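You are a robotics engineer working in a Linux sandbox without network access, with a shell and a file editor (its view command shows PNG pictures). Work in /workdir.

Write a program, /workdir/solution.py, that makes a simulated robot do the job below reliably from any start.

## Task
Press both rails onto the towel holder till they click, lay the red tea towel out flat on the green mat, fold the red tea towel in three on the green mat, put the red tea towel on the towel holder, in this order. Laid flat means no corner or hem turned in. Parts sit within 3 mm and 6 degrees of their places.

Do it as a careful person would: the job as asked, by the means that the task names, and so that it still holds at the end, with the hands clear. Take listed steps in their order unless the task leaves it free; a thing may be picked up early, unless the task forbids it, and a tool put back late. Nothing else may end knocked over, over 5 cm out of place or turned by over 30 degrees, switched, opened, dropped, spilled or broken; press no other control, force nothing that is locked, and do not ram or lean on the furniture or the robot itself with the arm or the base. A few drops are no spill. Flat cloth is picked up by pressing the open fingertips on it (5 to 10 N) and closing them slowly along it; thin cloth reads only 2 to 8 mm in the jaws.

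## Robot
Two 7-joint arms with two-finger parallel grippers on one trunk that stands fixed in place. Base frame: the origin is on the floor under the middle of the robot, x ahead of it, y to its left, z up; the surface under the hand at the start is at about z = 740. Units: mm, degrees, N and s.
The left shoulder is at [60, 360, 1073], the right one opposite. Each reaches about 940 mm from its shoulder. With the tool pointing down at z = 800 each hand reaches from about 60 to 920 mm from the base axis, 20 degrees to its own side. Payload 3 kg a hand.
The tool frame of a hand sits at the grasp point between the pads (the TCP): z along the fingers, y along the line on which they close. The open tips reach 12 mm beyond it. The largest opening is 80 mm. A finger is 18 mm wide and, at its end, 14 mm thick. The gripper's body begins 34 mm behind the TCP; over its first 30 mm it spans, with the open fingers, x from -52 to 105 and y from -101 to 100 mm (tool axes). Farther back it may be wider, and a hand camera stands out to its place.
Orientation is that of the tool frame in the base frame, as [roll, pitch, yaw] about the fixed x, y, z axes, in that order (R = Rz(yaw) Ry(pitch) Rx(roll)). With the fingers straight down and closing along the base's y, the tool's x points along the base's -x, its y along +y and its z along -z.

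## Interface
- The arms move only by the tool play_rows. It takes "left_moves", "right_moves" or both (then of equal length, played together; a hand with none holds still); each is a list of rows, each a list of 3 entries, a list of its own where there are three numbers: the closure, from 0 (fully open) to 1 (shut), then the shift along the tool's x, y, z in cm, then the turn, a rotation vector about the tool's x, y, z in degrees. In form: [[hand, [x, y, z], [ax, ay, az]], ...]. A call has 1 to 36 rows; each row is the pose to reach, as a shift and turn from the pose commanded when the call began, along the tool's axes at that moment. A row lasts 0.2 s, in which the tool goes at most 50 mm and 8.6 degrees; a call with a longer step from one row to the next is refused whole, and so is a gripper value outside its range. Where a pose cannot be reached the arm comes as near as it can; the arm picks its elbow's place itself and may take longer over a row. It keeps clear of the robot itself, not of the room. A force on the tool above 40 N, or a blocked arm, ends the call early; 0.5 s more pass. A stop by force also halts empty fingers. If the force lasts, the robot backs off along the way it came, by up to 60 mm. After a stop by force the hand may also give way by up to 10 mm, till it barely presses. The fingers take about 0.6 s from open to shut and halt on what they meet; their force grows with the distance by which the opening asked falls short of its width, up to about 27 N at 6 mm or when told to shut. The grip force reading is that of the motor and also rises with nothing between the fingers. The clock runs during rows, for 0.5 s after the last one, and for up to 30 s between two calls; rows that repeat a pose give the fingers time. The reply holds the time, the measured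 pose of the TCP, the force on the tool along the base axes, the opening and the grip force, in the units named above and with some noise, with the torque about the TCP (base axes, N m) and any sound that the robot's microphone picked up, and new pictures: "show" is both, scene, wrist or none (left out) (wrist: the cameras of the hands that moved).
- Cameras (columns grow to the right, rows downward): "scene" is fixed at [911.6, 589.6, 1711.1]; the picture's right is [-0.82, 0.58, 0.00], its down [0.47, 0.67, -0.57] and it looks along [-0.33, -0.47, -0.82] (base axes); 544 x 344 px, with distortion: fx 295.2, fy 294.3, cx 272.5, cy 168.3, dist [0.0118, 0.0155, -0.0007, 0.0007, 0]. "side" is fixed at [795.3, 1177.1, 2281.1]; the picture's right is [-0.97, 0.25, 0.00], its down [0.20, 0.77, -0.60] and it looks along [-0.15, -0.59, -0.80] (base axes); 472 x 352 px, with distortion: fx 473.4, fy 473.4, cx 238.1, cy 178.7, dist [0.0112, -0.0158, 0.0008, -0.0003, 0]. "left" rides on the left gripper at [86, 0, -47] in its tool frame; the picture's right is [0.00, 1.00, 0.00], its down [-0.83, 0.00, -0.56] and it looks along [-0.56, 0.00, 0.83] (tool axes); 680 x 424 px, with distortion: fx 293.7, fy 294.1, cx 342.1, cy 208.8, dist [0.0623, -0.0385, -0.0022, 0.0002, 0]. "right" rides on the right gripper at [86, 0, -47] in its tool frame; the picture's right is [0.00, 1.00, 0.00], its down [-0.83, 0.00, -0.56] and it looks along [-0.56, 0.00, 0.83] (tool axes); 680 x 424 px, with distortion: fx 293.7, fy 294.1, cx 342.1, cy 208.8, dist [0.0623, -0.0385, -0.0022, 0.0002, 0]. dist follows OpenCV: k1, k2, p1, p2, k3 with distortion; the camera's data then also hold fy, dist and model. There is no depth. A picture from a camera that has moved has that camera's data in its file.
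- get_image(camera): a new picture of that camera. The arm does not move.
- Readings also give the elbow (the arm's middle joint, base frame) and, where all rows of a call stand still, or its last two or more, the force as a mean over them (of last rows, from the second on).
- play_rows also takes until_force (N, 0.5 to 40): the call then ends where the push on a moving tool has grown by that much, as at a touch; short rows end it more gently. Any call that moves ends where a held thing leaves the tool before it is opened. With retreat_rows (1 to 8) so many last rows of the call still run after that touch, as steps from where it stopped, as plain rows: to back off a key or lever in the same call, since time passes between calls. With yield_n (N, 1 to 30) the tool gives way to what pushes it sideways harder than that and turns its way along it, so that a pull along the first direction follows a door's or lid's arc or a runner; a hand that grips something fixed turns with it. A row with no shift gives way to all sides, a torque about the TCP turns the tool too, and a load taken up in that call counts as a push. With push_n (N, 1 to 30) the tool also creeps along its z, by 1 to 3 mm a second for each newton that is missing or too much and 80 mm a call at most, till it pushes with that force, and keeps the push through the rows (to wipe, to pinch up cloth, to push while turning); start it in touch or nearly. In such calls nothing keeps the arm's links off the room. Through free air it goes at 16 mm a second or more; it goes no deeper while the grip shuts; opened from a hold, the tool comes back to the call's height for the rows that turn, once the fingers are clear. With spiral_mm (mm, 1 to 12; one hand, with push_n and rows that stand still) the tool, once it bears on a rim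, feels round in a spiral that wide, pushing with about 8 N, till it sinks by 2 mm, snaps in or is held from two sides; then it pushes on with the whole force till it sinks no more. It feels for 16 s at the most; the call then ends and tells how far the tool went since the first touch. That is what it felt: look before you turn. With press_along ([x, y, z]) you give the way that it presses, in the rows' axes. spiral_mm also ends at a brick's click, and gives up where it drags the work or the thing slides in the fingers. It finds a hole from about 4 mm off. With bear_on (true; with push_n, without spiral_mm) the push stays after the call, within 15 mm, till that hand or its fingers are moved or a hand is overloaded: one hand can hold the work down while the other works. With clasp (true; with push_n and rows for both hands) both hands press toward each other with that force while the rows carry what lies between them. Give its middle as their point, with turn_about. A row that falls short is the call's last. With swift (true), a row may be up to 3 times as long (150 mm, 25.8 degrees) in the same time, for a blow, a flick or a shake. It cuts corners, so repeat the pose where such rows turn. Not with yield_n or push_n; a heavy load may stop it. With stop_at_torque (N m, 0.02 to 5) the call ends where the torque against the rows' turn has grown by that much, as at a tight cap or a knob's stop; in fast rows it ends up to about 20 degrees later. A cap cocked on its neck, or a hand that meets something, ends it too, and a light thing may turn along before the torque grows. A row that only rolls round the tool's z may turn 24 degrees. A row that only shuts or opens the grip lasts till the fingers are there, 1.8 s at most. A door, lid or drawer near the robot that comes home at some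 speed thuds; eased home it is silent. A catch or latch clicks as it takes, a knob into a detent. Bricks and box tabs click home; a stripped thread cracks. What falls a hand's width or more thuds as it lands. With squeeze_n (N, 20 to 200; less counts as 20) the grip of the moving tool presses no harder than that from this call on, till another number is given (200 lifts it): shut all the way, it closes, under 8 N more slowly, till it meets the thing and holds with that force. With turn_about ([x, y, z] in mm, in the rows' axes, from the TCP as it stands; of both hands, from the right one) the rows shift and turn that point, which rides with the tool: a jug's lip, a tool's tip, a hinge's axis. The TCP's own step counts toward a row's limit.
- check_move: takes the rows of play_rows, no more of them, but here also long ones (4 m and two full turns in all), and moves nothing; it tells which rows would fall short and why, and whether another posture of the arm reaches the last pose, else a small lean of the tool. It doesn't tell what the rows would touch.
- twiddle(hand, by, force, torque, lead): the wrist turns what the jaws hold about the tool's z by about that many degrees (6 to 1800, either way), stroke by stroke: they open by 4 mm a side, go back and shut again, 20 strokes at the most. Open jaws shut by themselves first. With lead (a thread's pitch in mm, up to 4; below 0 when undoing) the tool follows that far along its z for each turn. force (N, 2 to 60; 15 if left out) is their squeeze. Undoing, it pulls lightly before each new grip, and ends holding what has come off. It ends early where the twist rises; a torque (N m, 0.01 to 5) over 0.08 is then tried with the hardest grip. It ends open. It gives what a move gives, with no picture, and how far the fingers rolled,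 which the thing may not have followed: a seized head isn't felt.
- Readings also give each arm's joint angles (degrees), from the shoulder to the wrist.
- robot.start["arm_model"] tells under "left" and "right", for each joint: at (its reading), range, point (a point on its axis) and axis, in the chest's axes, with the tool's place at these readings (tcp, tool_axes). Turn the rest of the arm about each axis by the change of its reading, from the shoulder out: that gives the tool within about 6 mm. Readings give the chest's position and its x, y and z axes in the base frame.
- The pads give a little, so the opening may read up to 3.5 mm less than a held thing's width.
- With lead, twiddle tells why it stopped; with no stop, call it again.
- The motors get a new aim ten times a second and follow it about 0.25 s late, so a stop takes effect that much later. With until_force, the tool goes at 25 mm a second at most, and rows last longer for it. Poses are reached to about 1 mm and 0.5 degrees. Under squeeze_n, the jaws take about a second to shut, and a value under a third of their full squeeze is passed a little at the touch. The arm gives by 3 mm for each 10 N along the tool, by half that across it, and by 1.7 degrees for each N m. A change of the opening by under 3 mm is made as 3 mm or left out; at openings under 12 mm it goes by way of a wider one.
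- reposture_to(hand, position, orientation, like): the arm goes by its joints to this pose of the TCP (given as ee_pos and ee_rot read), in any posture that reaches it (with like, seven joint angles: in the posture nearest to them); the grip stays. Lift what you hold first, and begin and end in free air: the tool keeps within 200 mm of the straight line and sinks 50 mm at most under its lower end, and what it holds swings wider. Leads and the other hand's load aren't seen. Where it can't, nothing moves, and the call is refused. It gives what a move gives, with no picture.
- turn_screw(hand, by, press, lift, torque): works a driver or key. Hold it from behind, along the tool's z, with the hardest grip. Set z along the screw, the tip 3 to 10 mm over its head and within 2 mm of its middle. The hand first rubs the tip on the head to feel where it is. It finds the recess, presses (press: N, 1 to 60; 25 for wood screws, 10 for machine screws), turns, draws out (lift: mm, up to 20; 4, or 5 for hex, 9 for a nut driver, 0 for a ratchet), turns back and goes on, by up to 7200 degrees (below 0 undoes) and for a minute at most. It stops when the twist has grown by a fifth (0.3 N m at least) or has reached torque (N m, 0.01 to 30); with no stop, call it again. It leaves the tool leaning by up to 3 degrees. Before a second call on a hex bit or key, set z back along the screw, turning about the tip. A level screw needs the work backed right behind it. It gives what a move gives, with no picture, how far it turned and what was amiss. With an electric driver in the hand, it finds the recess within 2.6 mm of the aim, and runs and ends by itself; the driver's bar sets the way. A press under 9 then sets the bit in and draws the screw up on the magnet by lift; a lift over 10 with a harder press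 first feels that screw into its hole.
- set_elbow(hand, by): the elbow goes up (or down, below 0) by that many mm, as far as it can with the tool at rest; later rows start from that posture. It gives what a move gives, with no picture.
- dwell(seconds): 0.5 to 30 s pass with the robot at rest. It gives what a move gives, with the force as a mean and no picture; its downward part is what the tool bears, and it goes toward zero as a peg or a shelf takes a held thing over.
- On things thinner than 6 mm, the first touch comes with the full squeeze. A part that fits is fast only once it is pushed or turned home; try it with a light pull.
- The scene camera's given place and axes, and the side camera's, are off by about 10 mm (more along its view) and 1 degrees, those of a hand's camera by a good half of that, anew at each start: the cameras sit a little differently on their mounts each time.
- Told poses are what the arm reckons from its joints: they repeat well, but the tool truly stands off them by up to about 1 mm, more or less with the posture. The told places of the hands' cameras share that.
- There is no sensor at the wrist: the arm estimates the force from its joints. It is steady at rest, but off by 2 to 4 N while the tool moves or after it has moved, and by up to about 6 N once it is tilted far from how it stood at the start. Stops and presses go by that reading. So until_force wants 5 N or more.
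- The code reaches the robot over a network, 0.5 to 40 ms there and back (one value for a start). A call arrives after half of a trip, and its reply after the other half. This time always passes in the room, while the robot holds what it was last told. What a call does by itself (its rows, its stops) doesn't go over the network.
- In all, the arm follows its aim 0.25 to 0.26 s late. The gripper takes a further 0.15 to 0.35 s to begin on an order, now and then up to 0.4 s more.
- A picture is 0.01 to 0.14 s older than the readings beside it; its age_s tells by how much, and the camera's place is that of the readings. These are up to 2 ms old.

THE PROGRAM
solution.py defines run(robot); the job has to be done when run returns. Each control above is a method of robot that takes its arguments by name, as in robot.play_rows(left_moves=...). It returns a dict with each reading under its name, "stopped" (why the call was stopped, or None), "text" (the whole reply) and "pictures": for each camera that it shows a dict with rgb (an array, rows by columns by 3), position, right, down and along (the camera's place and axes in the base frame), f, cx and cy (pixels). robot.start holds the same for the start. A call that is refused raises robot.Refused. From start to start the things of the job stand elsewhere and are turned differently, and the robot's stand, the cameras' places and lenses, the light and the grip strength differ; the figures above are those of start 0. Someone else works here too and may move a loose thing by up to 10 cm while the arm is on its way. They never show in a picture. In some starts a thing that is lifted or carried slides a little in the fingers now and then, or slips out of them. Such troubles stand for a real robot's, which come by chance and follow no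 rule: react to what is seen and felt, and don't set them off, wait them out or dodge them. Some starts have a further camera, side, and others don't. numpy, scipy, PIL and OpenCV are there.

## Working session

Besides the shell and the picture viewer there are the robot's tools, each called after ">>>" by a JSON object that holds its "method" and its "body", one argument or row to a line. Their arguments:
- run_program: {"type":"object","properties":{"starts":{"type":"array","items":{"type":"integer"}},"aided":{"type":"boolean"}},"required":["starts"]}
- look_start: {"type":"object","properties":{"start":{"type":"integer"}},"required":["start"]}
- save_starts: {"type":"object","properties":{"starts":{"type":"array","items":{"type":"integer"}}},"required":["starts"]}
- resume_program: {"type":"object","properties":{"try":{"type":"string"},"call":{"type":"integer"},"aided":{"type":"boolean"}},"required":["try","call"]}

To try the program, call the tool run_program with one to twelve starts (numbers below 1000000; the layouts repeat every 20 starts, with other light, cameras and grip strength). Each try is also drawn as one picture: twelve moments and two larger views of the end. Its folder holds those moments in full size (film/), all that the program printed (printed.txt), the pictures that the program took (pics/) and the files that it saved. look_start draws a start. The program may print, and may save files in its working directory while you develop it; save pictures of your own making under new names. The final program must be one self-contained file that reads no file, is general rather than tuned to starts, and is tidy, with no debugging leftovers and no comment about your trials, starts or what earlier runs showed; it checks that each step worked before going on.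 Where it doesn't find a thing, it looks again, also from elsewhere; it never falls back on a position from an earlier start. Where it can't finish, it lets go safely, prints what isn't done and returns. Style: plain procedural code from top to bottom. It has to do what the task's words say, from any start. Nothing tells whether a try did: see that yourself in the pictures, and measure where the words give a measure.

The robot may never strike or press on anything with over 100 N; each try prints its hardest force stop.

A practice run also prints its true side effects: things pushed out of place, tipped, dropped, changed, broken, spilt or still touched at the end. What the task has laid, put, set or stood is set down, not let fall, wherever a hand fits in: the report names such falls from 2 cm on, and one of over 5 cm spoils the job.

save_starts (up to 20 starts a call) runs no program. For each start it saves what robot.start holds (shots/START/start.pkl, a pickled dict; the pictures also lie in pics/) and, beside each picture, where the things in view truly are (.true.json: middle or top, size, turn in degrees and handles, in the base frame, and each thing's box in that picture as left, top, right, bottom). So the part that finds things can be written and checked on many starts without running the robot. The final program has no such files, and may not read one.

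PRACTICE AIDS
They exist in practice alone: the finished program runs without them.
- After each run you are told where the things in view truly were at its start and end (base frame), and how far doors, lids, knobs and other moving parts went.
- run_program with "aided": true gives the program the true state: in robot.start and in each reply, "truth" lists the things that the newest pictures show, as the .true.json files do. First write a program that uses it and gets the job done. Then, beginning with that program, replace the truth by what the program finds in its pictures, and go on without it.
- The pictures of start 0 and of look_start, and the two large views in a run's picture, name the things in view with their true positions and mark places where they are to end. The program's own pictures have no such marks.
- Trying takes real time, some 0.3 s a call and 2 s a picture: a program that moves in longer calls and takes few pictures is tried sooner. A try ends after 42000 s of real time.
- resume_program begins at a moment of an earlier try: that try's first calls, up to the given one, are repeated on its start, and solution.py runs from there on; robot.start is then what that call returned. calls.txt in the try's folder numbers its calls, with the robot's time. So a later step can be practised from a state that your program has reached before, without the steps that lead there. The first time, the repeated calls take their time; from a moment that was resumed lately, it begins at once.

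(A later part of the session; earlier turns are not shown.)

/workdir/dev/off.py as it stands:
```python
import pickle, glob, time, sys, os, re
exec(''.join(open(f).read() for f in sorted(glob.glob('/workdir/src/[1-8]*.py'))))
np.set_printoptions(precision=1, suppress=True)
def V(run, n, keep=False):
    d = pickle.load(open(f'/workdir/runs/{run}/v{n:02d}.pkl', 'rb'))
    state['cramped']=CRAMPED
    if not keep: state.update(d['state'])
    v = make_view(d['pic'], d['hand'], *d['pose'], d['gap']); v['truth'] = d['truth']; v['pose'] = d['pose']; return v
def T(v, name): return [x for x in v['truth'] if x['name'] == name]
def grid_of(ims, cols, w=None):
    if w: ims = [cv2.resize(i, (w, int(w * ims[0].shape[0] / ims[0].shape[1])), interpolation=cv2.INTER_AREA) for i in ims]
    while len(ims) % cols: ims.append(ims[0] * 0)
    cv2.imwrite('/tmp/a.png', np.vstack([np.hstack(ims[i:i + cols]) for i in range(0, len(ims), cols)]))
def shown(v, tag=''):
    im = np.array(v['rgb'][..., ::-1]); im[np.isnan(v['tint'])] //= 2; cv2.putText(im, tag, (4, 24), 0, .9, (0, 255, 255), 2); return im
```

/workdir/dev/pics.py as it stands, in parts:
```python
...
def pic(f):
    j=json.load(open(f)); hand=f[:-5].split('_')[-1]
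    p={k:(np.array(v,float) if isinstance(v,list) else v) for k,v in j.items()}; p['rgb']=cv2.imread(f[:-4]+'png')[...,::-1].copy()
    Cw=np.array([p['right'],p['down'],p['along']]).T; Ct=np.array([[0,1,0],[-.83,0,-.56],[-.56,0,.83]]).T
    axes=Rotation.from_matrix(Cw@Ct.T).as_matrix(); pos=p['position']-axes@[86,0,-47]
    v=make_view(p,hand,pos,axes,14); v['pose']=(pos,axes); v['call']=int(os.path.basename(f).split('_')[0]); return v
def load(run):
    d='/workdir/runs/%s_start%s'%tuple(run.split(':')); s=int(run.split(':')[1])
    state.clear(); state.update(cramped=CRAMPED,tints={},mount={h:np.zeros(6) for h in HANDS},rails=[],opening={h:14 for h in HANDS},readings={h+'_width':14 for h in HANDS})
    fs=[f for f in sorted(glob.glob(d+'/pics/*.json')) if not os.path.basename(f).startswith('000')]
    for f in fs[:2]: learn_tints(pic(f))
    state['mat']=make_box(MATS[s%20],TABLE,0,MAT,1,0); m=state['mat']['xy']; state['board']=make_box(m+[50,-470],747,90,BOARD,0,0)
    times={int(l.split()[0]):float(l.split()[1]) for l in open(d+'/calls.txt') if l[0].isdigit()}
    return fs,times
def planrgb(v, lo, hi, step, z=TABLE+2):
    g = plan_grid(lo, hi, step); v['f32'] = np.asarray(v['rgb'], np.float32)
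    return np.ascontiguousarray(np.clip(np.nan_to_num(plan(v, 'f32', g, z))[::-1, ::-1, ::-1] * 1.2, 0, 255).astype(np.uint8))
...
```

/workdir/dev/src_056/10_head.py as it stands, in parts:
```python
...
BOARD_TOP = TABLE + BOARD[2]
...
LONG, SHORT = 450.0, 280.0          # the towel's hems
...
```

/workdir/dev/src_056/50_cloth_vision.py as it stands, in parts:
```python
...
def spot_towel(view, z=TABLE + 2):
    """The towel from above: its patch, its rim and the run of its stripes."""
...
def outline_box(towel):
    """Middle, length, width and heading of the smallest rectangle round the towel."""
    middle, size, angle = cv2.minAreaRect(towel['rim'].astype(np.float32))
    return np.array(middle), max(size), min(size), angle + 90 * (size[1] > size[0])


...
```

```bash
cd /workdir; cat src/50_cloth_vision.py; cat dev/pics.py; ls runs | tail -20; ls dev
```

```text
# ---------------------------------------------------------------- seeing the towel

def spot_towel(view, z=TABLE + 2):
    """The towel from above: its patch, its rim and the run of its stripes."""
    middle = state['mat']['xy']
    grid = plan_grid(middle + [3 - FRONT, -660], middle + [480, 640], 1.5)
    level = levels(view, grid, z)
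    red = cv2.morphologyEx((level < RED).astype(np.uint8), cv2.MORPH_OPEN, disc(3))
    patches = blobs(cv2.morphologyEx(red, cv2.MORPH_CLOSE, disc(13)), 2500)
    if not patches:
        return None
    mask = patches[0]
    blue = np.nan_to_num(plan(view, 'logs', grid, z)[..., 2])
    core = cv2.erode(red, disc(5)).astype(np.float32)
    red_blue = cv2.blur(blue * core, (31, 31)) / np.maximum(cv2.blur(core, (31, 31)), 1e-3)
    white = (blue > red_blue + 1.0) & (level < 0.25)
    mask = mask | (white & (cv2.dilate(mask.astype(np.uint8), disc(11)) > 0))
    mask = cv2.morphologyEx(mask.astype(np.uint8), cv2.MORPH_CLOSE, disc(5))
    contour = max(cv2.findContours(mask, cv2.RETR_EXTERNAL, cv2.CHAIN_APPROX_NONE)[0], key=len)
    mask = cv2.fillPoly(np.zeros_like(mask), [contour], 1)
    rim = grid[contour[:, 0, 1], contour[:, 0, 0]]
    run = np.r_[0, np.cumsum(np.linalg.norm(np.diff(rim, axis=0), axis=1))]
    rim = np.stack([np.interp(np.arange(0, run[-1], 2.0), run, rim[:, k]) for k in (0, 1)], 1)
    slope = np.gradient(smooth(np.nan_to_num(level)))
    points = grid[mask > 0]
    return {'grid': grid, 'mask': mask, 'rim': rim, 'points': points, 'xy': points.mean(0),
            'opened': len(points) * 1.5 ** 2 / (LONG * SHORT), 'level': level, 'paleness': blue - red_blue,
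            'stripes': -(slope[0] + 1j * slope[1]) ** 2 * cv2.erode(mask, disc(7)),
            'cut_off': np.isnan(level[cv2.dilate(mask, disc(7)) > 0]).sum() > 20}


def cells_of(towel, points):
    cells = np.rint((points - towel['grid'][0, 0]) / 1.5).astype(int)
    return (np.clip(cells[..., 0], 0, towel['mask'].shape[0] - 1), np.clip(cells[..., 1], 0, towel['mask'].shape[1] - 1))


def stripe_run(towel, xy, radius):
    """Heading of the stripes round a place, and how well they agree on it (0 to 1)."""
    near = towel['points'][np.linalg.norm(towel['points'] - xy, axis=1) < radius]
    votes = towel['stripes'][cells_of(towel, near)]
    return np.degrees(np.angle(votes.sum())) / 2, abs(votes.sum()) / (np.abs(votes).sum() + 1e-9)


def true_corners(towel):
    """Corners of the rim where one hem runs with the stripes and the other across them, the squarest first.

    `along` leads along the long hem and `inward` along the short one.
    """
    rim = towel['rim']
    back, ahead = np.roll(rim, 18, 0) - rim, np.roll(rim, -18, 0) - rim
    sharpness = np.sum(back * ahead, 1) / (np.linalg.norm(back, axis=1) * np.linalg.norm(ahead, axis=1) + 1e-9)
    corners = []
    for k in np.argsort(-sharpness):
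        if sharpness[k] < -0.5:
            break
        around = np.roll(rim, 26 - k, 0)[:53]
        if sharpness[k] < np.roll(sharpness, 10 - k)[:21].max():
            continue
        middles = [around[:22].mean(0), around[31:].mean(0)]
        sides = [np.linalg.eigh(np.cov(part.T))[1][:, 1] for part in (around[:22], around[31:])]
        sides = [side * np.sign(side @ (middle - rim[k])) for side, middle in zip(sides, middles)]
        if abs(sides[0] @ sides[1]) > 0.5:
            continue
        xy = middles[0] + sides[0] * np.linalg.solve(np.c_[sides[0], -sides[1]], middles[1] - middles[0])[0]
        inside = xy + 28 * (sides[0] + sides[1])
        if not towel['mask'][cells_of(towel, inside)] or np.linalg.norm(xy - rim[k]) > 9:
            continue
        beyond = xy + np.array([20 * sides[0] - 6 * sides[1], 20 * sides[1] - 6 * sides[0]])
        if np.isnan(towel['level'][cells_of(towel, beyond)]).any():
            continue
        stripes, agreement = stripe_run(towel, inside, 30)
        long, short = sorted(sides, key=lambda side: -abs(side @ way(stripes)))
        misfit = abs(nearest_turn(heading(long) - stripes, 0)) + abs(nearest_turn(heading(short) - stripes - 90, 0))
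        if misfit < KINKED and agreement > 0.55:
            inward = way(heading(long) + 90) * np.sign(way(heading(long) + 90) @ short)
            corners.append({'xy': xy, 'along': long, 'inward': inward, 'misfit': misfit})
    return sorted(corners, key=lambda corner: corner['misfit'])


def is_whole(towel, end):
    """Whether the long hem shows at this end; turned under, it leaves a stripe too near the rim."""
    edge = towel['rim'][np.argmin(np.linalg.norm(towel['rim'] - end['xy'] - 40 * end['along'], axis=1))]
    band = edge + np.arange(9, 21)[:, None, None] * end['inward'] + np.arange(-9, 10, 3)[:, None] * end['along']
    return end['misfit'] < MISSING and towel['paleness'][cells_of(towel, band)].mean(1).max() < 0.6


def outline_box(towel):
    """Middle, length, width and heading of the smallest rectangle round the towel."""
    middle, size, angle = cv2.minAreaRect(towel['rim'].astype(np.float32))
    return np.array(middle), max(size), min(size), angle + 90 * (size[1] > size[0])


def off_mat(towel):
    """By how much the towel stands out over the mat's edge."""
    mat = state['mat']
    local = (towel['rim'] - mat['xy']) @ np.array([way(mat['yaw']), way(mat['yaw'] + 90)]).T
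    return (np.abs(local) - mat['size'][:2] / 2).max()


def hem_ends(towel, corners, side):
    """The left and right end of the near (-1) or far (1) long hem of a towel that lies about along y.

    An end is a true corner if one shows there, else the outermost point, described like one.
    """
    along = way(nearest_turn(stripe_run(towel, towel['xy'], LONG)[0], 90))
    outward = side * way(heading(along) - 90)
    ends = []
    for way_out in (along, -along):
        tip = towel['rim'][np.argmax(towel['rim'] @ (way_out + 1.5 * outward))]
        fitting = [corner for corner in corners if corner['along'] @ way_out < -0.85 and corner['inward'] @ outward < -0.85
                   and np.linalg.norm(corner['xy'] - tip) < 110]
        near = towel['rim'][np.linalg.norm(towel['rim'] - tip, axis=1) < 55]
        squared = sum(axis * (near @ axis).max() for axis in (way_out, outward))
        lacking = np.linalg.norm(near - squared, axis=1).min()
        xy, misfit = (squared, KINKED - 10 * (lacking < 9)) if lacking < 21 else (tip, MISSING)
        ends.append(fitting[0] if fitting else {'xy': xy, 'along': -way_out, 'inward': -outward, 'misfit': misfit})
    return ends


def hem_from(towel, corner, corners):
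    """Both ends of the hem that leads along from a true corner into the rest of the towel."""
    offsets = towel['rim'] - corner['xy']
    tip = towel['rim'][np.argmax(offsets @ corner['along'] - 0.5 * np.abs(offsets @ corner['inward']))]
    back = unit(corner['xy'] - tip)
    fitting = [other for other in corners if np.linalg.norm(other['xy'] - tip) < 30 and other['along'] @ back > 0.8]
    inward = unit(corner['inward'] - (corner['inward'] @ back) * back)
    return [corner, fitting[0] if fitting else {'xy': tip, 'along': back, 'inward': inward, 'misfit': MISSING}]


def lies_on_top(towel, ends, angle):
    """Whether the stripes beside a hem keep their angle to it for most of its length, so that no other layer covers it."""
    hem = ends[1]['xy'] - ends[0]['xy']
    runs = [stripe_run(towel, ends[0]['xy'] + s * hem + 26 * ends[0]['inward'], 22) for s in np.linspace(0.12, 0.88, 9)]
    return sum(agreement > 0.4 and abs(nearest_turn(run - heading(hem) - angle, 0)) < 25 for run, agreement in runs) > 6


def lies_flat(towel, kinks):
    """Whether all four corners show, that many at most with a kinked tip, and each hem is whole."""
    corners = true_corners(towel)
    ends = hem_ends(towel, corners, -1) + hem_ends(towel, corners, 1)
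    spans = sorted(np.linalg.norm(a['xy'] - b['xy']) for a, b in itertools.combinations(ends, 2))
    return (all(is_whole(towel, end) for end in ends) and sum(end['misfit'] == KINKED for end in ends) <= kinks
            and spans[0] > SHORT - 27 and spans[2] > LONG - 27 and towel['opened'] > 0.91)


def lies_folded(towel, give=0):
    """Whether the outline is that of a third of the towel, give or take that much more for an end that was held."""
    _, length, breadth, _ = outline_box(towel)
    return (SHORT - 22 - give < length < SHORT + 22 and LONG / 3 - 18 < breadth < LONG / 3 + 25
            and towel['opened'] * LONG * SHORT > 0.85 * (length - give) * breadth)


def on_holder(towel):
    return np.all(np.abs(on_board(towel['rim'])).max(0) < [BOARD[0] / 2 + 25, SEAT])


def look_at_towel(robot, xy, hand='left', z=TABLE + 2):
    """The whole towel, seen from above its middle; it is sought all over the table if need be."""
    elsewhere = [state['mat']['xy'] + [0, y] for y in (0, 330, -330)]
    towel = None
    for _ in range(5):
        towel = spot_towel(look(robot, hand, xy, 0, 470), z)
        if towel and np.linalg.norm(towel['xy'] - xy) < (45 if towel['cut_off'] else 110):
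            break
        if not towel and not elsewhere:
            break
        xy = towel['xy'] if towel else elsewhere.pop(0)
        hand = 'left' if xy[1] > -130 else 'right'
    return towel


def work_place():
    """Where the towel is spread: on the mat, or farther out if the hands would be cramped at its near hem."""
    return np.array([max(state['mat']['xy'][0], 575), state['mat']['xy'][1]])


def holder_aside():
    return state['board']['xy'][1] < clear_place()[1] + 35


def clear_of_holder(xy, yaw):
    """Whether a hand that pinches there keeps its fingers off the board and its body off the rails."""
    board = state['board']
    local = (np.reshape(xy, (-1, 2)) - board['xy']) @ np.array([way(board['yaw']), way(board['yaw'] + 90)]).T
    clear = np.all(np.abs(local) < [105, 45], 1) | np.any(np.abs(local) > np.array(BOARD[:2]) / 2 + 48, 1)
    return clear & ~over_rails(xy, yaw, 62)


def pinch_poses(spots):
    """For each hand the pose with its fingertips on the cloth at (xy, yaw), and by how much reach and room fall short."""
    options = {hand: [pose(hand)] for hand in HANDS if holds(hand)}
    for hand, (xy, yaw) in spots.items():
        touch = at(xy, surface(xy) + 4)
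        options[hand] = [(touch - 12 * axes[:, 2] + [0, 0, 9 * abs(axes[2, 0])], axes)
                         for _, axes in pitchings(hand, touch, yaw)]
    poses, miss = easiest(options)
    return {hand: poses[hand] for hand in spots}, miss


def pinch_spot(towel, hand, wanted, yaw, freedom=0):
    """The place and yaw nearest to the wanted ones at which both open fingertips land on cloth."""
    near = towel['points'][np.linalg.norm(towel['points'] - wanted, axis=1) < 130][::3]
    best = None
    for turn in np.arange(-freedom, freedom + 1, 15):
        tips = np.array([a * way(yaw + turn) + b * way(yaw + turn + 90) for a in (-7, 7) for b in (-37, -31, 0, 31, 37)])
        fits = towel['mask'][cells_of(towel, near[:, None] + tips)].all(1) & clear_of_holder(near, yaw + turn) & may_press(hand, near)
        costs = np.where(fits, np.linalg.norm(near - wanted, axis=1) + 0.08 * abs(turn), np.inf)
        if fits.any() and (best is None or costs.min() < best[0]):
            spot = near[costs.argmin()], yaw + turn
            if within_turn(hand, *spot) and pinch_poses({hand: spot})[1] < 13:
                best = costs.min(), spot


def tip_spot(towel, hand, tip, depth):
    """Where one hand can pinch the towel at a point of its rim, or None."""
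    tip = towel['rim'][np.argmin(np.linalg.norm(towel['rim'] - tip, axis=1))]
    inward = unit(towel['points'][np.linalg.norm(towel['points'] - tip, axis=1) < 60].mean(0) - tip)
    spot = pinch_spot(towel, hand, tip + depth * inward, easy_yaw(hand, tip), 75)
    return spot if spot and clear_of_other(hand, spot[0]) else None


def first_tip(towel, spurned):
    """A hand and the tip it can pinch that is likeliest a corner of one layer, or None.

    Shape and stripes decide, and tips on the left, away from the holder, are preferred.
    """
    rim = towel['rim']
    sharpness = np.linalg.norm(rim - (np.roll(rim, 22, 0) + np.roll(rim, -22, 0)) / 2, axis=1)
    tips = [(sharpness[k], rim[k]) for k in range(len(rim)) if sharpness[k] == np.roll(sharpness, 8 - k)[:17].max()]
    tips += [(36 - corner['misfit'] / 2, corner['xy']) for corner in true_corners(towel)]
    tips.sort(key=lambda tip: -tip[0] - 60 * stripe_run(towel, tip[1], 130)[1] - 0.1 * np.linalg.norm(tip[1] - towel['xy'])
              - 0.12 * tip[1][1])
    for (_, tip), hand in itertools.product(tips, HANDS):
        spot = all(np.linalg.norm(tip - xy) > 70 for xy in spurned) and tip_spot(towel, hand, tip, 5)
        if spot and np.linalg.norm(spot[0] - tip) < 70:
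            return hand, tip
    return None


def visible_hems(towel):
    """The two ends and the full length of each hem that shows; the short ones count only while much is still bunched."""
    corners = true_corners(towel)
    crosswise = [dict(corner, along=corner['inward'], inward=corner['along']) for corner in corners]
    hems = [(hem_from(towel, corner, corners), LONG) for corner in corners if corner['misfit'] < 18]
    hems += [(hem_from(towel, corner, crosswise), SHORT) for corner in crosswise if towel['opened'] < OPEN + 0.1]
    hems = [(ends, length) for ends, length in hems if towel['opened'] > BUNCHED and lies_on_top(towel, ends, 90 * (length == SHORT))]
    hems += [(hem_ends(towel, corners, side), LONG) for side in (-1, 1) if towel['opened'] > OPEN]
    return [(ends, length) for ends, length in hems if 0.65 * length < np.linalg.norm(ends[0]['xy'] - ends[1]['xy']) < length + 15]


def choose_hem(towel, last_way):
    """Pinches at both ends of the hem that is fittest to lay the towel from, its length and the way along x, or None.

    The pinches gather the other hems, and the way keeps the same face up.
    """
    choices = []
    for (ends, length), order in itertools.product(visible_hems(towel), (1, -1)):
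        ends = ends[::order]
        hem = ends[0]['xy'] - ends[1]['xy']
        facing = nearest_turn(heading(hem) - 90, 0, 360)
        onward = -np.sign(ends[0]['inward'] @ way(facing))
        if abs(facing) > 115 or length == SHORT and onward > 0:
            continue
        wanted = [end['xy'] + 10 * end['along'] + 41 * end['inward'] for end in ends]
        spots = {hand: pinch_spot(towel, hand, xy, heading(end['along'])) for hand, xy, end in zip(HANDS, wanted, ends)}
        if all(spots.values()) and pinch_poses(spots)[1] < 20:
            astray = max(np.linalg.norm(spot[0] - xy) for spot, xy in zip(spots.values(), wanted))
            merit = min(np.linalg.norm(hem), length - 30) - astray / 2 - sum(end['misfit'] for end in ends) - pinch_poses(spots)[1]
            if length == LONG:
                merit -= 150 * (onward == last_way) + 10 * onward + 20 * sum(not is_whole(towel, end) for end in ends)
            if astray < 90:
                choices.append((merit + 100 * (length == SHORT), spots, length, onward))
    return max(choices, key=lambda choice: choice[0])[1:] if choices else None


def hem_to_draw(towel, middle, last_way):
    """Where to press on the long hem that lies farthest inside its place round a middle, and the shifts to take it there.

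    Pressing would fix a hem that is turned under, so only a whole one counts.
    """
    yaw, corners, choices = state['mat']['yaw'], true_corners(towel), []
    for side in (-1, 1):
        ends = hem_ends(towel, corners, side)
        hem = ends[0]['xy'] - ends[1]['xy']
        if np.linalg.norm(hem) > LONG - 25 and abs(heading(hem) - 90) < 20 and all(is_whole(towel, end) for end in ends):
            place = middle + side * (SHORT / 2 + 4) * way(yaw)
            place[1] = np.clip(place[1], *np.mean([end['xy'][1] for end in ends]) + [-30, 30])
            shifts = {hand: place + out * np.linalg.norm(hem) / 2 * way(yaw + 90) - end['xy']
                      for hand, end, out in zip(HANDS, ends, (1, -1))}
            spots = {hand: (end['xy'] + 62 * end['along'] + 12 * end['inward'], heading(hem) - 90) for hand, end in zip(HANDS, ends)}
            room = side * np.mean([shift[0] for shift in shifts.values()])
            if room > 8 and towel['opened'] > OPEN:
                choices.append((room + 60 * (side == -last_way), spots, shifts))
    return max(choices, key=lambda choice: choice[0])[1:] if choices else None


def fold_pinches(towel):
    """Pairs of pinches at both long hems, a third of the way along them, the easiest first."""
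    middle, length, _, angle = outline_box(towel)
    across, choices = way(nearest_turn(angle + 90, 0)), []
    for third in (middle - length / 6 * way(angle), middle + length / 6 * way(angle)):
        strip = (towel['points'][np.abs((towel['points'] - third) @ way(angle)) < 5] - third) @ across
        near, far = third + strip.min() * across, third + strip.max() * across
        for order in (1, -1):
            spots = {hand: pinch_spot(towel, hand, xy + 10 * way_in, heading(way_in))
                     for hand, (xy, way_in) in zip(HANDS[::order], ((near, across), (far, -across)))}
            if all(spot and abs((spot[0] - third) @ way(angle)) < 8 for spot in spots.values()):
                choices.append((pinch_poses(spots)[1] + order * (near[1] + far[1]) / 200, spots))
    return [spots for _, spots in sorted(choices, key=lambda choice: choice[0])]


# pics.py run:start first count cols step : plan views of the program's own towel pictures
exec(open('/workdir/dev/off.py').read())
import json
MATS={0:(470,-5),1:(620,45),2:(570,-55),3:(470,45),4:(470,-105),5:(520,-55),6:(620,-105),7:(570,45),8:(620,-105),9:(470,-105),10:(520,-55),11:(470,-105),12:(470,45),13:(520,-5),14:(620,-105),15:(470,-5),16:(470,-105),17:(470,-105),18:(420,-55),19:(570,-55)}
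def pic(f):
    j=json.load(open(f)); hand=f[:-5].split('_')[-1]
    p={k:(np.array(v,float) if isinstance(v,list) else v) for k,v in j.items()}; p['rgb']=cv2.imread(f[:-4]+'png')[...,::-1].copy()
    Cw=np.array([p['right'],p['down'],p['along']]).T; Ct=np.array([[0,1,0],[-.83,0,-.56],[-.56,0,.83]]).T
    axes=Rotation.from_matrix(Cw@Ct.T).as_matrix(); pos=p['position']-axes@[86,0,-47]
    v=make_view(p,hand,pos,axes,14); v['pose']=(pos,axes); v['call']=int(os.path.basename(f).split('_')[0]); return v
def load(run):
    d='/workdir/runs/%s_start%s'%tuple(run.split(':')); s=int(run.split(':')[1])
    state.clear(); state.update(cramped=CRAMPED,tints={},mount={h:np.zeros(6) for h in HANDS},rails=[],opening={h:14 for h in HANDS},readings={h+'_width':14 for h in HANDS})
    fs=[f for f in sorted(glob.glob(d+'/pics/*.json')) if not os.path.basename(f).startswith('000')]
    for f in fs[:2]: learn_tints(pic(f))
    state['mat']=make_box(MATS[s%20],TABLE,0,MAT,1,0); m=state['mat']['xy']; state['board']=make_box(m+[50,-470],747,90,BOARD,0,0)
    times={int(l.split()[0]):float(l.split()[1]) for l in open(d+'/calls.txt') if l[0].isdigit()}
    return fs,times
def planrgb(v, lo, hi, step, z=TABLE+2):
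    g = plan_grid(lo, hi, step); v['f32'] = np.asarray(v['rgb'], np.float32)
    return np.ascontiguousarray(np.clip(np.nan_to_num(plan(v, 'f32', g, z))[::-1, ::-1, ::-1] * 1.2, 0, 255).astype(np.uint8))
def towel_pics(run):
    fs,times=load(run); out=[]
    for f in fs:
        v=pic(f)
        if abs(nearest_turn(yaw_of(v['pose'][1]),0,360))<8 and v['call']>25 and v['position'][2]>1100: out.append(v)
    keep=[v for v,w in zip(out,out[1:]+[None]) if w is None or w['call']-v['call']>3]
    return keep,times
def decide(t):
    if lies_flat(t,0): return 'flat',{}
    d=hem_to_draw(t,work_place(),0); c=choose_hem(t,0)
    return ('D' if d else '')+((('L' if c[1]==LONG else 'S')+'%+d'%c[2]) if c else 'O'), (c[0] if c else {})
if __name__=='__main__':
    A=sys.argv[1:]; vs,times=towel_pics(A[0]); step=float(A[4]); m=state['mat']['xy']; lo,hi=np.array([330,m[1]-330]),np.array([860,m[1]+500]); ims=[]; print(len(vs))
    px=lambda p:(int((hi[1]-p[1])/step),int((hi[0]-p[0])/step))
    for v in vs[int(A[1]):int(A[1])+int(A[2])]:
        im=planrgb(v,lo,hi,step); t=spot_towel(v); tag=''
        if t and v['hand']=='left':
            tag,spots=decide(t)
            for h,(xy,yaw) in spots.items(): cv2.line(im,px(xy-30*way(yaw+90)),px(xy+30*way(yaw+90)),(255,80,0) if h=='left' else (0,255,255),2)
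        cv2.putText(im,'%d%s %.2f %s'%(v['call'],v['hand'][0],t['opened'] if t else 0,tag),(3,14),0,.5,(0,0,0),2); ims.append(im)
    grid_of(ims,int(A[3]))
055_start107
055_start109
055_start111
055_start112
055_start115
055_start116
055_start117
055_start118
056_start120
056_start122
056_start124
056_start126
056_start128
056_start129
056_start130
056_start133
056_start134
056_start135
056_start138
056_start139
after.py
allv.py
base.py
body_carry.py
body_carry_across.py
body_carry_along.py
body_catch.py
body_film.py
body_lay.py
body_plough1.py
body_press.py
body_pull.py
body_push_carry.py
body_rub.py
body_seat.py
cam.py
carry_view.py
cells.py
choose.py
close.py
corpus.py
edit.py
fake.py
hooks.py
landed.py
layouts.py
lays.py
laystats.py
mk.py
mont.py
mont2.py
neat.py
off.py
peeks.py
persist.py
pics.py
rough.py
short.sh
spans.py
src_013
src_020
src_044
src_045
src_050
src_054
src_055
src_056
stack.py
story.py
strip.py
towels.py
```

```bash
cd /workdir; ls runs/056_start129 runs/056_start129/film; head -5 runs/056_start129/calls.txt; wc -l runs/056_*/calls.txt; for s in 120 122 124 126 128 129 130 133 134 135 138 139; do tail -1 runs/056_start$s/calls.txt; done; cat /tmp/h.py; cat dev/hooks.py
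```

```text
runs/056_start129:
calls.txt
film
film.png
pics
printed.txt
solution.py

runs/056_start129/film:
00_0s.png
01_36s.png
02_91s.png
03_136s.png
04_237s.png
05_346s.png
06_541s.png
07_750s.png
08_926s.png
09_1089s.png
10_1349s.png
11_1546s.png
1 1.7 s play_rows
2 1.7 s get_image
3 1.7 s get_image
4 5.3 s play_rows
5 5.3 s get_image
  209 runs/056_start120/calls.txt
  240 runs/056_start122/calls.txt
  233 runs/056_start124/calls.txt
  177 runs/056_start126/calls.txt
  615 runs/056_start128/calls.txt
  642 runs/056_start129/calls.txt
  602 runs/056_start130/calls.txt
  563 runs/056_start133/calls.txt
  161 runs/056_start134/calls.txt
  346 runs/056_start135/calls.txt
  454 runs/056_start138/calls.txt
  277 runs/056_start139/calls.txt
 4519 total
209 464.0 s play_rows
240 538.7 s play_rows
233 547.1 s play_rows
177 391.9 s play_rows
615 1556.3 s play_rows
642 1545.6 s play_rows
602 1489.2 s play_rows
563 1356.5 s play_rows
161 374.0 s play_rows
346 837.8 s play_rows
454 1179.7 s play_rows
277 691.9 s play_rows
exec(open('/workdir/dev/pics.py').read().split("if __name__")[0])
ims=[]
for run,calls in (('056:129',(159,168,179)),('056:130',(283,291,302)),('056:133',(253,262,270)),('056:138',(177,186,197)),('056:128',(630,)),('056:130',(487,)),('056:138',(389,))):
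    fs,times=load(run)
    sel=[f for f in fs if int(os.path.basename(f)[:3]) in calls]
    if run=='056:128': sel+=[f for f in fs if 632<int(os.path.basename(f)[:3])<643][-1:]
    for f in sel:
        v=pic(f); t=spot_towel(v); m=t['xy']; im=planrgb(v,m-180,m+180,1.0)[:358,:358].copy(); b=outline_box(t)
        cv2.putText(im,'%s %d L%d B%d f%.2f'%(run,v['call'],b[1],b[2],t['opened']*LONG*SHORT/b[1]/b[2]),(3,16),0,.55,(0,0,0),2); ims.append(im)
grid_of(ims,6)


# ======== development hooks (not part of the final program)
import pickle as _pk, time as _tm, functools as _ft, traceback as _tb
_D = {'n': 0, 'depth': 0, 't0': _tm.time()}
def _fmt(x, d=0):
    if isinstance(x, np.ndarray): return str(np.round(x, 1).tolist()) if x.size < 8 else '<a>'
    if isinstance(x, (float, np.floating)): return ('%.2f' if abs(x) < 2 else '%.1f') % x
    if isinstance(x, dict): return '{' + ' '.join('%s:%s' % (k, _fmt(v, d + 1)) for k, v in x.items() if k not in ('grid', 'mask', 'rim', 'points', 'level', 'stripes', 'paleness', 'size', 'edge', 'swell', 'ends')) + '}'
    if isinstance(x, (list, tuple)): return '(' + ' '.join(_fmt(v, d + 1) for v in x) + ')'
    return str(x) if isinstance(x, (str, int, bool, np.bool_, type(None), np.integer)) else ''
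def _log(*a):
    with open('log.txt', 'a') as f: f.write('%6.1f %4d ' % (state.get('readings', {}).get('time_s', 0), _tm.time() - _D['t0']) + '  ' * _D['depth'] + ' '.join(map(str, a)) + '\n')
def _trace(name):
    fn = globals()[name]
    @_ft.wraps(fn)
    def w(*a, **k):
        _log('>', name, _fmt(a[1:])[:170]); _D['depth'] += 1
        try: r = fn(*a, **k)
        finally: _D['depth'] -= 1
        _log('<', name, _fmt(r)[:260], 'w', gap('left'), gap('right')); return r
    globals()[name] = w
for _n in TRACE:
    if _n in globals(): _trace(_n)
_play = play
def play(robot, rows, **o):
    r = _play(robot, rows, **o); R = state['readings']; _D['calls'] = _D.get('calls', 0) + 1
    odd = [l[:150] for l in R['text'].splitlines() if l.startswith('heard') or 'short' in l or 'reach' in l]
    miss = max(np.linalg.norm(pose(h)[0] - p[-1][0]) for h, p in rows.items())
    with open('joints.txt', 'a') as f:
        for h in rows: f.write('%d %s %s yaw %d tilt %d q %s elbow %s w %s\n' % (_D['calls'], h[0], np.round(pose(h)[0]).astype(int).tolist(), yaw_of(pose(h)[1]), np.degrees(np.arccos(min(-pose(h)[1][2, 2], 1))), np.round(R[h + '_joint angles']).astype(int).tolist(), np.round(R[h + '_elbow']).astype(int).tolist(), gap(h)))
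    if odd or R['stopped'] or miss > 14 or 'push_n' in o:
        _log('! call', _D['calls'], o, *['%s %s F%s w%s' % (h[0], _fmt(pose(h)[0]), _fmt(np.array(R[h + '_contact_force'])), gap(h)) for h in rows], 'miss %.0f' % miss, (R['stopped'] or '')[:90], odd)
    return r
def photo(robot, hand):
    r = robot.get_image(camera=hand); pic = r['pictures'][hand]; _D['n'] += 1; _D['calls'] = _D.get('calls', 0) + 1
    keep = {k: v for k, v in state.items() if k != 'readings'}
    _pk.dump(dict(pic=pic, hand=hand, pose=pose(hand), gap=gap(hand), truth=r.get('truth'), state=keep), open('v%02d.pkl' % _D['n'], 'wb'))
    T = [t for t in r.get('truth') or [] if t['name'] == 'red tea towel']
    _log('photo', 'v%02d' % _D['n'], hand, 'call', _D['calls'], *([T[0].get('lies_open'), np.array(T[0].get('own_corners', [])).astype(int).tolist()] if T else []))
    return make_view(pic, hand, *pose(hand), gap(hand))
_run = run
def run(robot):
    _D['t0'] = _tm.time()
    try: _run(robot)
    except Exception: _log(_tb.format_exc()); print(_tb.format_exc()[-400:])
def peek(robot, tag, cam='scene'):
    r = robot.get_image(camera=cam); _D['calls'] = _D.get('calls', 0) + 1; _D['p'] = _D.get('p', 0) + 1
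    cv2.imwrite('p%02d.png' % _D['p'], r['pictures'][cam]['rgb'][..., ::-1])
    T = [t for t in r.get('truth') or [] if t['name'] == 'red tea towel']
    _log('peek p%02d' % _D['p'], tag, 'call', _D['calls'], 'w', gap('left'), gap('right'), *([T[0].get('lies_open'), np.array(T[0].get('own_corners', [])).astype(int).tolist()] if T else []))
class Late(Exception): pass
LIMIT = globals().get('LIMIT', 5400)
_play2 = play
def play(robot, rows, **o):
    if _tm.time() - _D['t0'] > LIMIT: raise Late()
    return _play2(robot, rows, **o)
_raise = raise_elbow
def raise_elbow(robot, hand):
    before = state['readings']; _raise(robot, hand)
    if state['readings'] is not before:
        _D['calls'] = _D.get('calls', 0) + 1
        _log('! elbow', hand, _fmt(pose(hand)[0]), before[hand + '_elbow'], state['readings'][hand + '_elbow'])
_unroll = unroll
def unroll(robot, hand, *a):
    before = state['readings'][hand + '_joint angles']; r = _unroll(robot, hand, *a)
    if r: _D['calls'] = _D.get('calls', 0) + 1
    if r or abs(before[4]) > 115: _log('! unroll', hand, r, before, state['readings'][hand + '_joint angles'])
    return r
_hl2 = hang_and_lay
def hang_and_lay(robot, *a):
    r = _hl2(robot, *a)
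    if a[1] < 240 and globals().get('CLOSE', True): photo(robot, 'left'); photo(robot, 'right')
    return r
```

```bash
cd /workdir; grep -h -i "scoop" runs/05[0-5]*/printed.txt runs/04*/printed.txt | head -120
```

```text
(no output)
```

```bash
cd /workdir; for f in runs/04[4-9]*/log.txt runs/05[0-5]*/log.txt; do grep -a -E "< (scoop|carry_stack)" $f | awk -v f=$(basename $(dirname $f)) '{printf "%s %s %s %s | ", (NR==1?f:""), $4, $5, $NF} END{if(NR)print ""}'; done; cat dev/body_carry.py | head -50
```

```text
045_start42 scoop True 4.6 |  carry_stack True 69.8 | 
045_start49 scoop True 3.0 |  carry_stack False 69.9 |  scoop True 4.1 |  carry_stack True 69.9 | 
045_start58 scoop True 6.1 |  carry_stack True 69.7 | 
050_start65 scoop True 4.6 |  carry_stack True 70.0 | 
050_start71 scoop True 5.2 |  carry_stack True 69.5 | 
050_start75 scoop True 5.2 |  carry_stack True 69.9 | 
050_start76 scoop True 4.7 |  carry_stack True 70.6 | 
054_start81 scoop True 6.1 |  carry_stack True 70.5 | 
054_start82 scoop True 4.7 |  carry_stack True 69.8 | 
054_start89 scoop True 7.0 |  carry_stack False 70.6 |  scoop True 6.2 |  carry_stack True 70.3 | 
054_start93 scoop True 6.2 |  carry_stack True 70.2 | 
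055_start101 scoop True 4.9 |  carry_stack True 69.5 | 
055_start103 scoop True 6.5 |  carry_stack True 70.0 | 
055_start104 scoop True 7.2 |  carry_stack False 69.5 |  scoop True 6.9 |  carry_stack True 70.3 | 
055_start105 scoop True 4.4 |  carry_stack True 69.5 | 
055_start107 scoop True 4.6 |  carry_stack True 70.3 | 
055_start111 scoop True 4.7 |  carry_stack True 69.8 | 
055_start112 scoop True 4.0 |  carry_stack True 70.0 | 
055_start116 scoop True 5.4 |  carry_stack True 70.5 | 
055_start117 scoop True 4.8 |  carry_stack True 70.4 | 
055_start118 scoop True 4.0 |  carry_stack True 70.0 | 
_p3 = play
def play(robot, rows, **o):
    r = _p3(robot, rows, **o)
    if _D.get('watch'):
        t = robot.get_image(camera='scene'); _D['calls'] += 1
        T = [x for x in t['truth'] if x['name'] == 'red tea towel']
        _log('   at', _fmt(on_board(pose('right')[0][:2])), pose('right')[0][2], gap('right'), [np.r_[on_board(np.array(c[:2])), c[2]].round().astype(int).tolist() for c in T[0]['own_corners']] if T else None)
    return r
_le = lay_end
def lay_end(*a):
    _D['watch'] = 1; play(a[0], {'right': [pose('right') + (0,)]}); r = _le(*a); _D['watch'] = 0; return r
def trial(robot):
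    towel = look_at_towel(robot, np.array([594., -19]), 'right')
    _log(carry_stack(robot, towel))
    look_at_holder(robot)
    towel = look_at_towel(robot, state['board']['xy'], 'right', BOARD_TOP + 6)
    _log(on_board(towel['rim']).min(0), on_board(towel['rim']).max(0), lies_folded(towel))
```

```bash
cd /workdir; python3 /tmp/h.py; sed -n 150,185p runs/056_start129/calls.txt
```

```text
150 367.5 s play_rows
151 367.5 s get_image
152 369.5 s play_rows
153 369.5 s get_image
154 370.8 s play_rows
155 372.5 s play_rows
156 373.9 s play_rows
157 375.9 s play_rows
158 377.8 s play_rows
159 379.7 s play_rows
160 380.8 s play_rows
161 382.9 s play_rows
162 383.0 s get_image
163 383.9 s play_rows
164 385.5 s play_rows
165 386.9 s play_rows
166 388.8 s play_rows
167 390.7 s play_rows
168 391.9 s play_rows
169 395.2 s play_rows
170 395.2 s get_image
171 401.0 s play_rows
172 404.0 s play_rows
173 411.9 s play_rows
174 413.6 s play_rows
175 419.1 s play_rows
176 419.1 s get_image
177 422.9 s play_rows
178 423.0 s get_image
179 426.3 s play_rows
180 427.8 s play_rows
181 435.9 s play_rows
182 436.8 s play_rows
183 440.7 s play_rows
184 444.4 s play_rows
185 447.2 s play_rows
```

View /tmp/a.png

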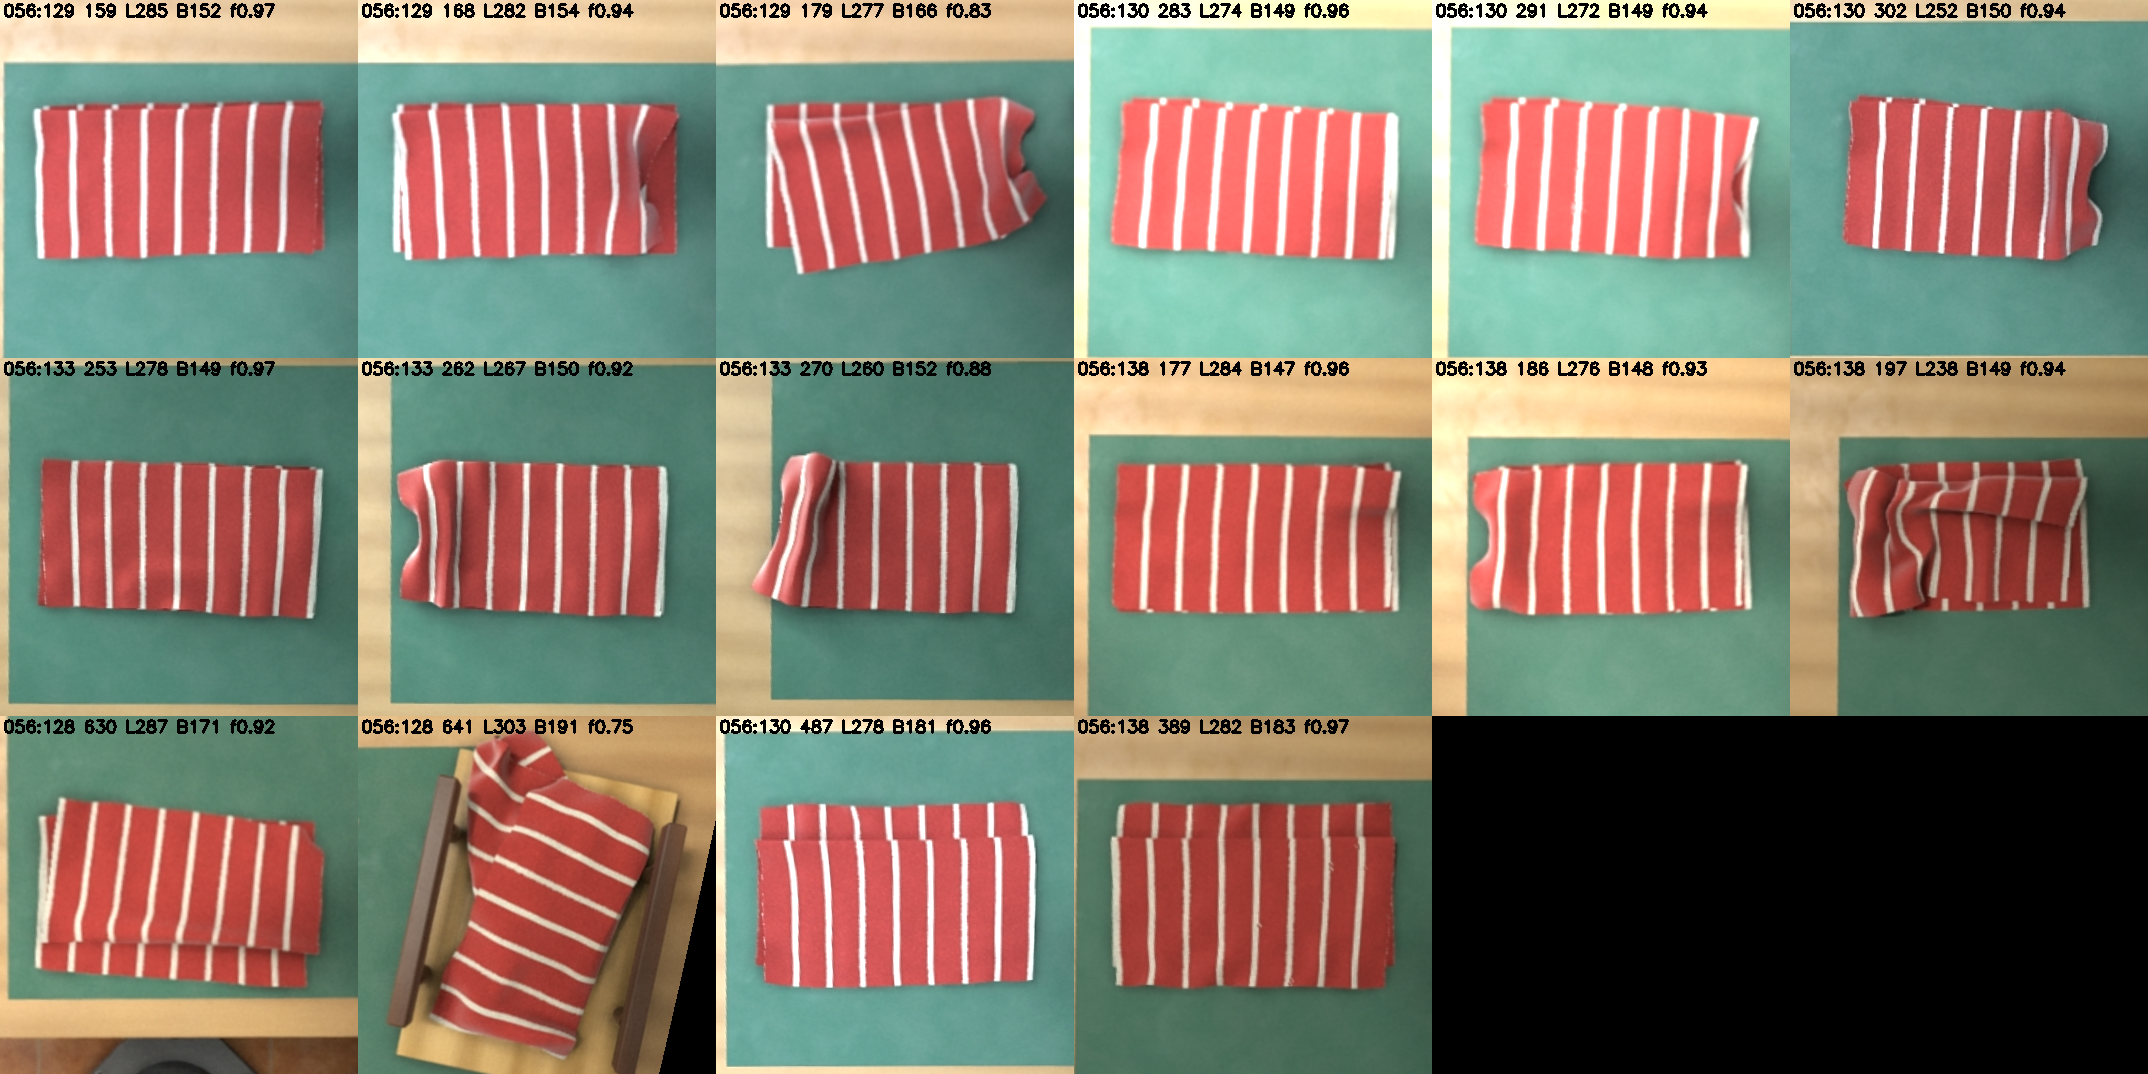

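```bash
cd /workdir; for d in runs/03[5-9]* runs/04* runs/05[1-5]*; do [ -f $d/log.txt ] && echo "$(basename $d) $(head -1 $d/log.txt | cut -c1-12) -> $(grep -a -E '^ *[0-9]+\.[0-9] +[0-9]+' $d/log.txt | tail -1 | cut -c1-13) calls $(wc -l < $d/calls.txt)"; done; cat > /tmp/fin.py <<'E'
exec(open('/workdir/dev/pics.py').read().split("if __name__")[0])
ims=[]
for run in sys.argv[1:]:
    fs,times=load(run)
    f=[f for f in fs if f.endswith('right.json')][-1]
    v=pic(f); t=spot_towel(v,BOARD_TOP+6); m=t['xy']; im=planrgb(v,m-200,m+200,1.0,BOARD_TOP+6)[:398,:398].copy(); b=outline_box(t)
    cv2.putText(im,'%s %d L%d B%d f%.2f'%(run,v['call'],b[1],b[2],t['opened']*LONG*SHORT/b[1]/b[2]),(3,16),0,.55,(0,0,0),2); ims.append(im)
grid_of(ims,5)
E
python3 /tmp/fin.py 056:120 056:122 056:124 056:126 056:130 056:133 056:134 056:135 056:138 056:139
```

```text
035_start14  317.0   23  ->  360.9  211 R calls 180
036_start14  310.3    0  ->  438.4  427 b calls 196
037_start14  310.3    0  ->  355.0  183 S calls 189
038_start14  310.3    0  ->  348.4  380 [ calls 158
039_start14  253.8    0  ->  338.5  546 < calls 147
040_start14  253.8    0  ->  406.3 1137 F calls 177
041_start14  253.8    0  ->  285.9  283 < calls 143
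042_start14  253.8    0  ->  375.7  923 F calls 169
043_start14  253.8    0  ->  376.6 1126 F calls 169
044_start14  253.8    0  ->  415.6 1106 F calls 189
045_start40    0.0    0  ->  836.1 7535 T calls 364
045_start41    0.0    0  ->  880.4 7500 T calls 408
045_start42    0.0    0  ->  487.8 4629 ! calls 228
045_start44    0.0    0  ->  828.9 7505 T calls 374
045_start46    0.0    0  ->  922.0 7515 T calls 436
045_start47    0.0    0  ->  887.9 7537 T calls 442
045_start49    0.0    0  ->  771.3 6660 < calls 347
045_start50    0.0    0  ->  872.1 7550 T calls 394
045_start52    0.0    0  ->  867.0 7556 T calls 405
045_start53    0.0    0  ->  871.7 7526 T calls 391
045_start58    0.0    0  ->  455.2 3603 < calls 207
045_start59    0.0    0  ->  842.0 7536 T calls 383
046_start14  253.8    0  ->  425.1 1200 F calls 198
047_start14  253.8    0  ->  435.1 1205 F calls 207
048_start14  253.8    0  ->  253.8    0 T calls 115
049_start14  253.8    0  ->  453.2 1871 F calls 207
051_start76   82.2   25  ->  213.9  588 T calls 106
052_start76   83.7   30  ->  143.9  223 R calls 81
053_start14  253.8    0  ->  455.9 1750 F calls 203
054_start80    0.0    0  ->  596.5 6002 T calls 272
054_start81    0.0    0  ->  268.1 2690 < calls 120
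054_start82    0.0    0  ->  629.0 6096 T calls 268
054_start83    0.0    0  ->  551.0 6002 T calls 245
054_start84    0.0    0  ->  611.6 6066 T calls 298
054_start86    0.0    0  ->  602.3 6027 T calls 256
054_start88    0.0    0  ->  529.5 6008 T calls 225
054_start89    0.0    0  ->  528.1 4685 < calls 220
054_start90    0.0    0  ->  563.3 6008 T calls 256
054_start93    0.0    0  ->  317.5 3284 < calls 140
054_start94    0.0    0  ->  632.2 6005 T calls 274
054_start99    0.0    0  ->  561.3 6012 T calls 243
055_start101    0.0    0  ->  544.9 3727 < calls 248
055_start103    0.0    0  ->  417.1 2836 < calls 186
055_start104    0.0    0  ->  384.0 3103 < calls 170
055_start105    0.0    0  ->  425.1 3083 < calls 181
055_start107    0.0    0  ->  333.7 2377 < calls 144
055_start109    0.0    0  ->  712.4 6600 T calls 306
055_start111    0.0    0  ->  383.7 2845 < calls 156
055_start112    0.0    0  ->  523.5 4105 < calls 229
055_start115    0.0    0  ->  770.1 6611 T calls 341
055_start116    0.0    0  ->  398.1 2897 < calls 186
055_start117    0.0    0  ->  299.0 2028 < calls 137
055_start118    0.0    0  ->  454.2 3317 < calls 187
```

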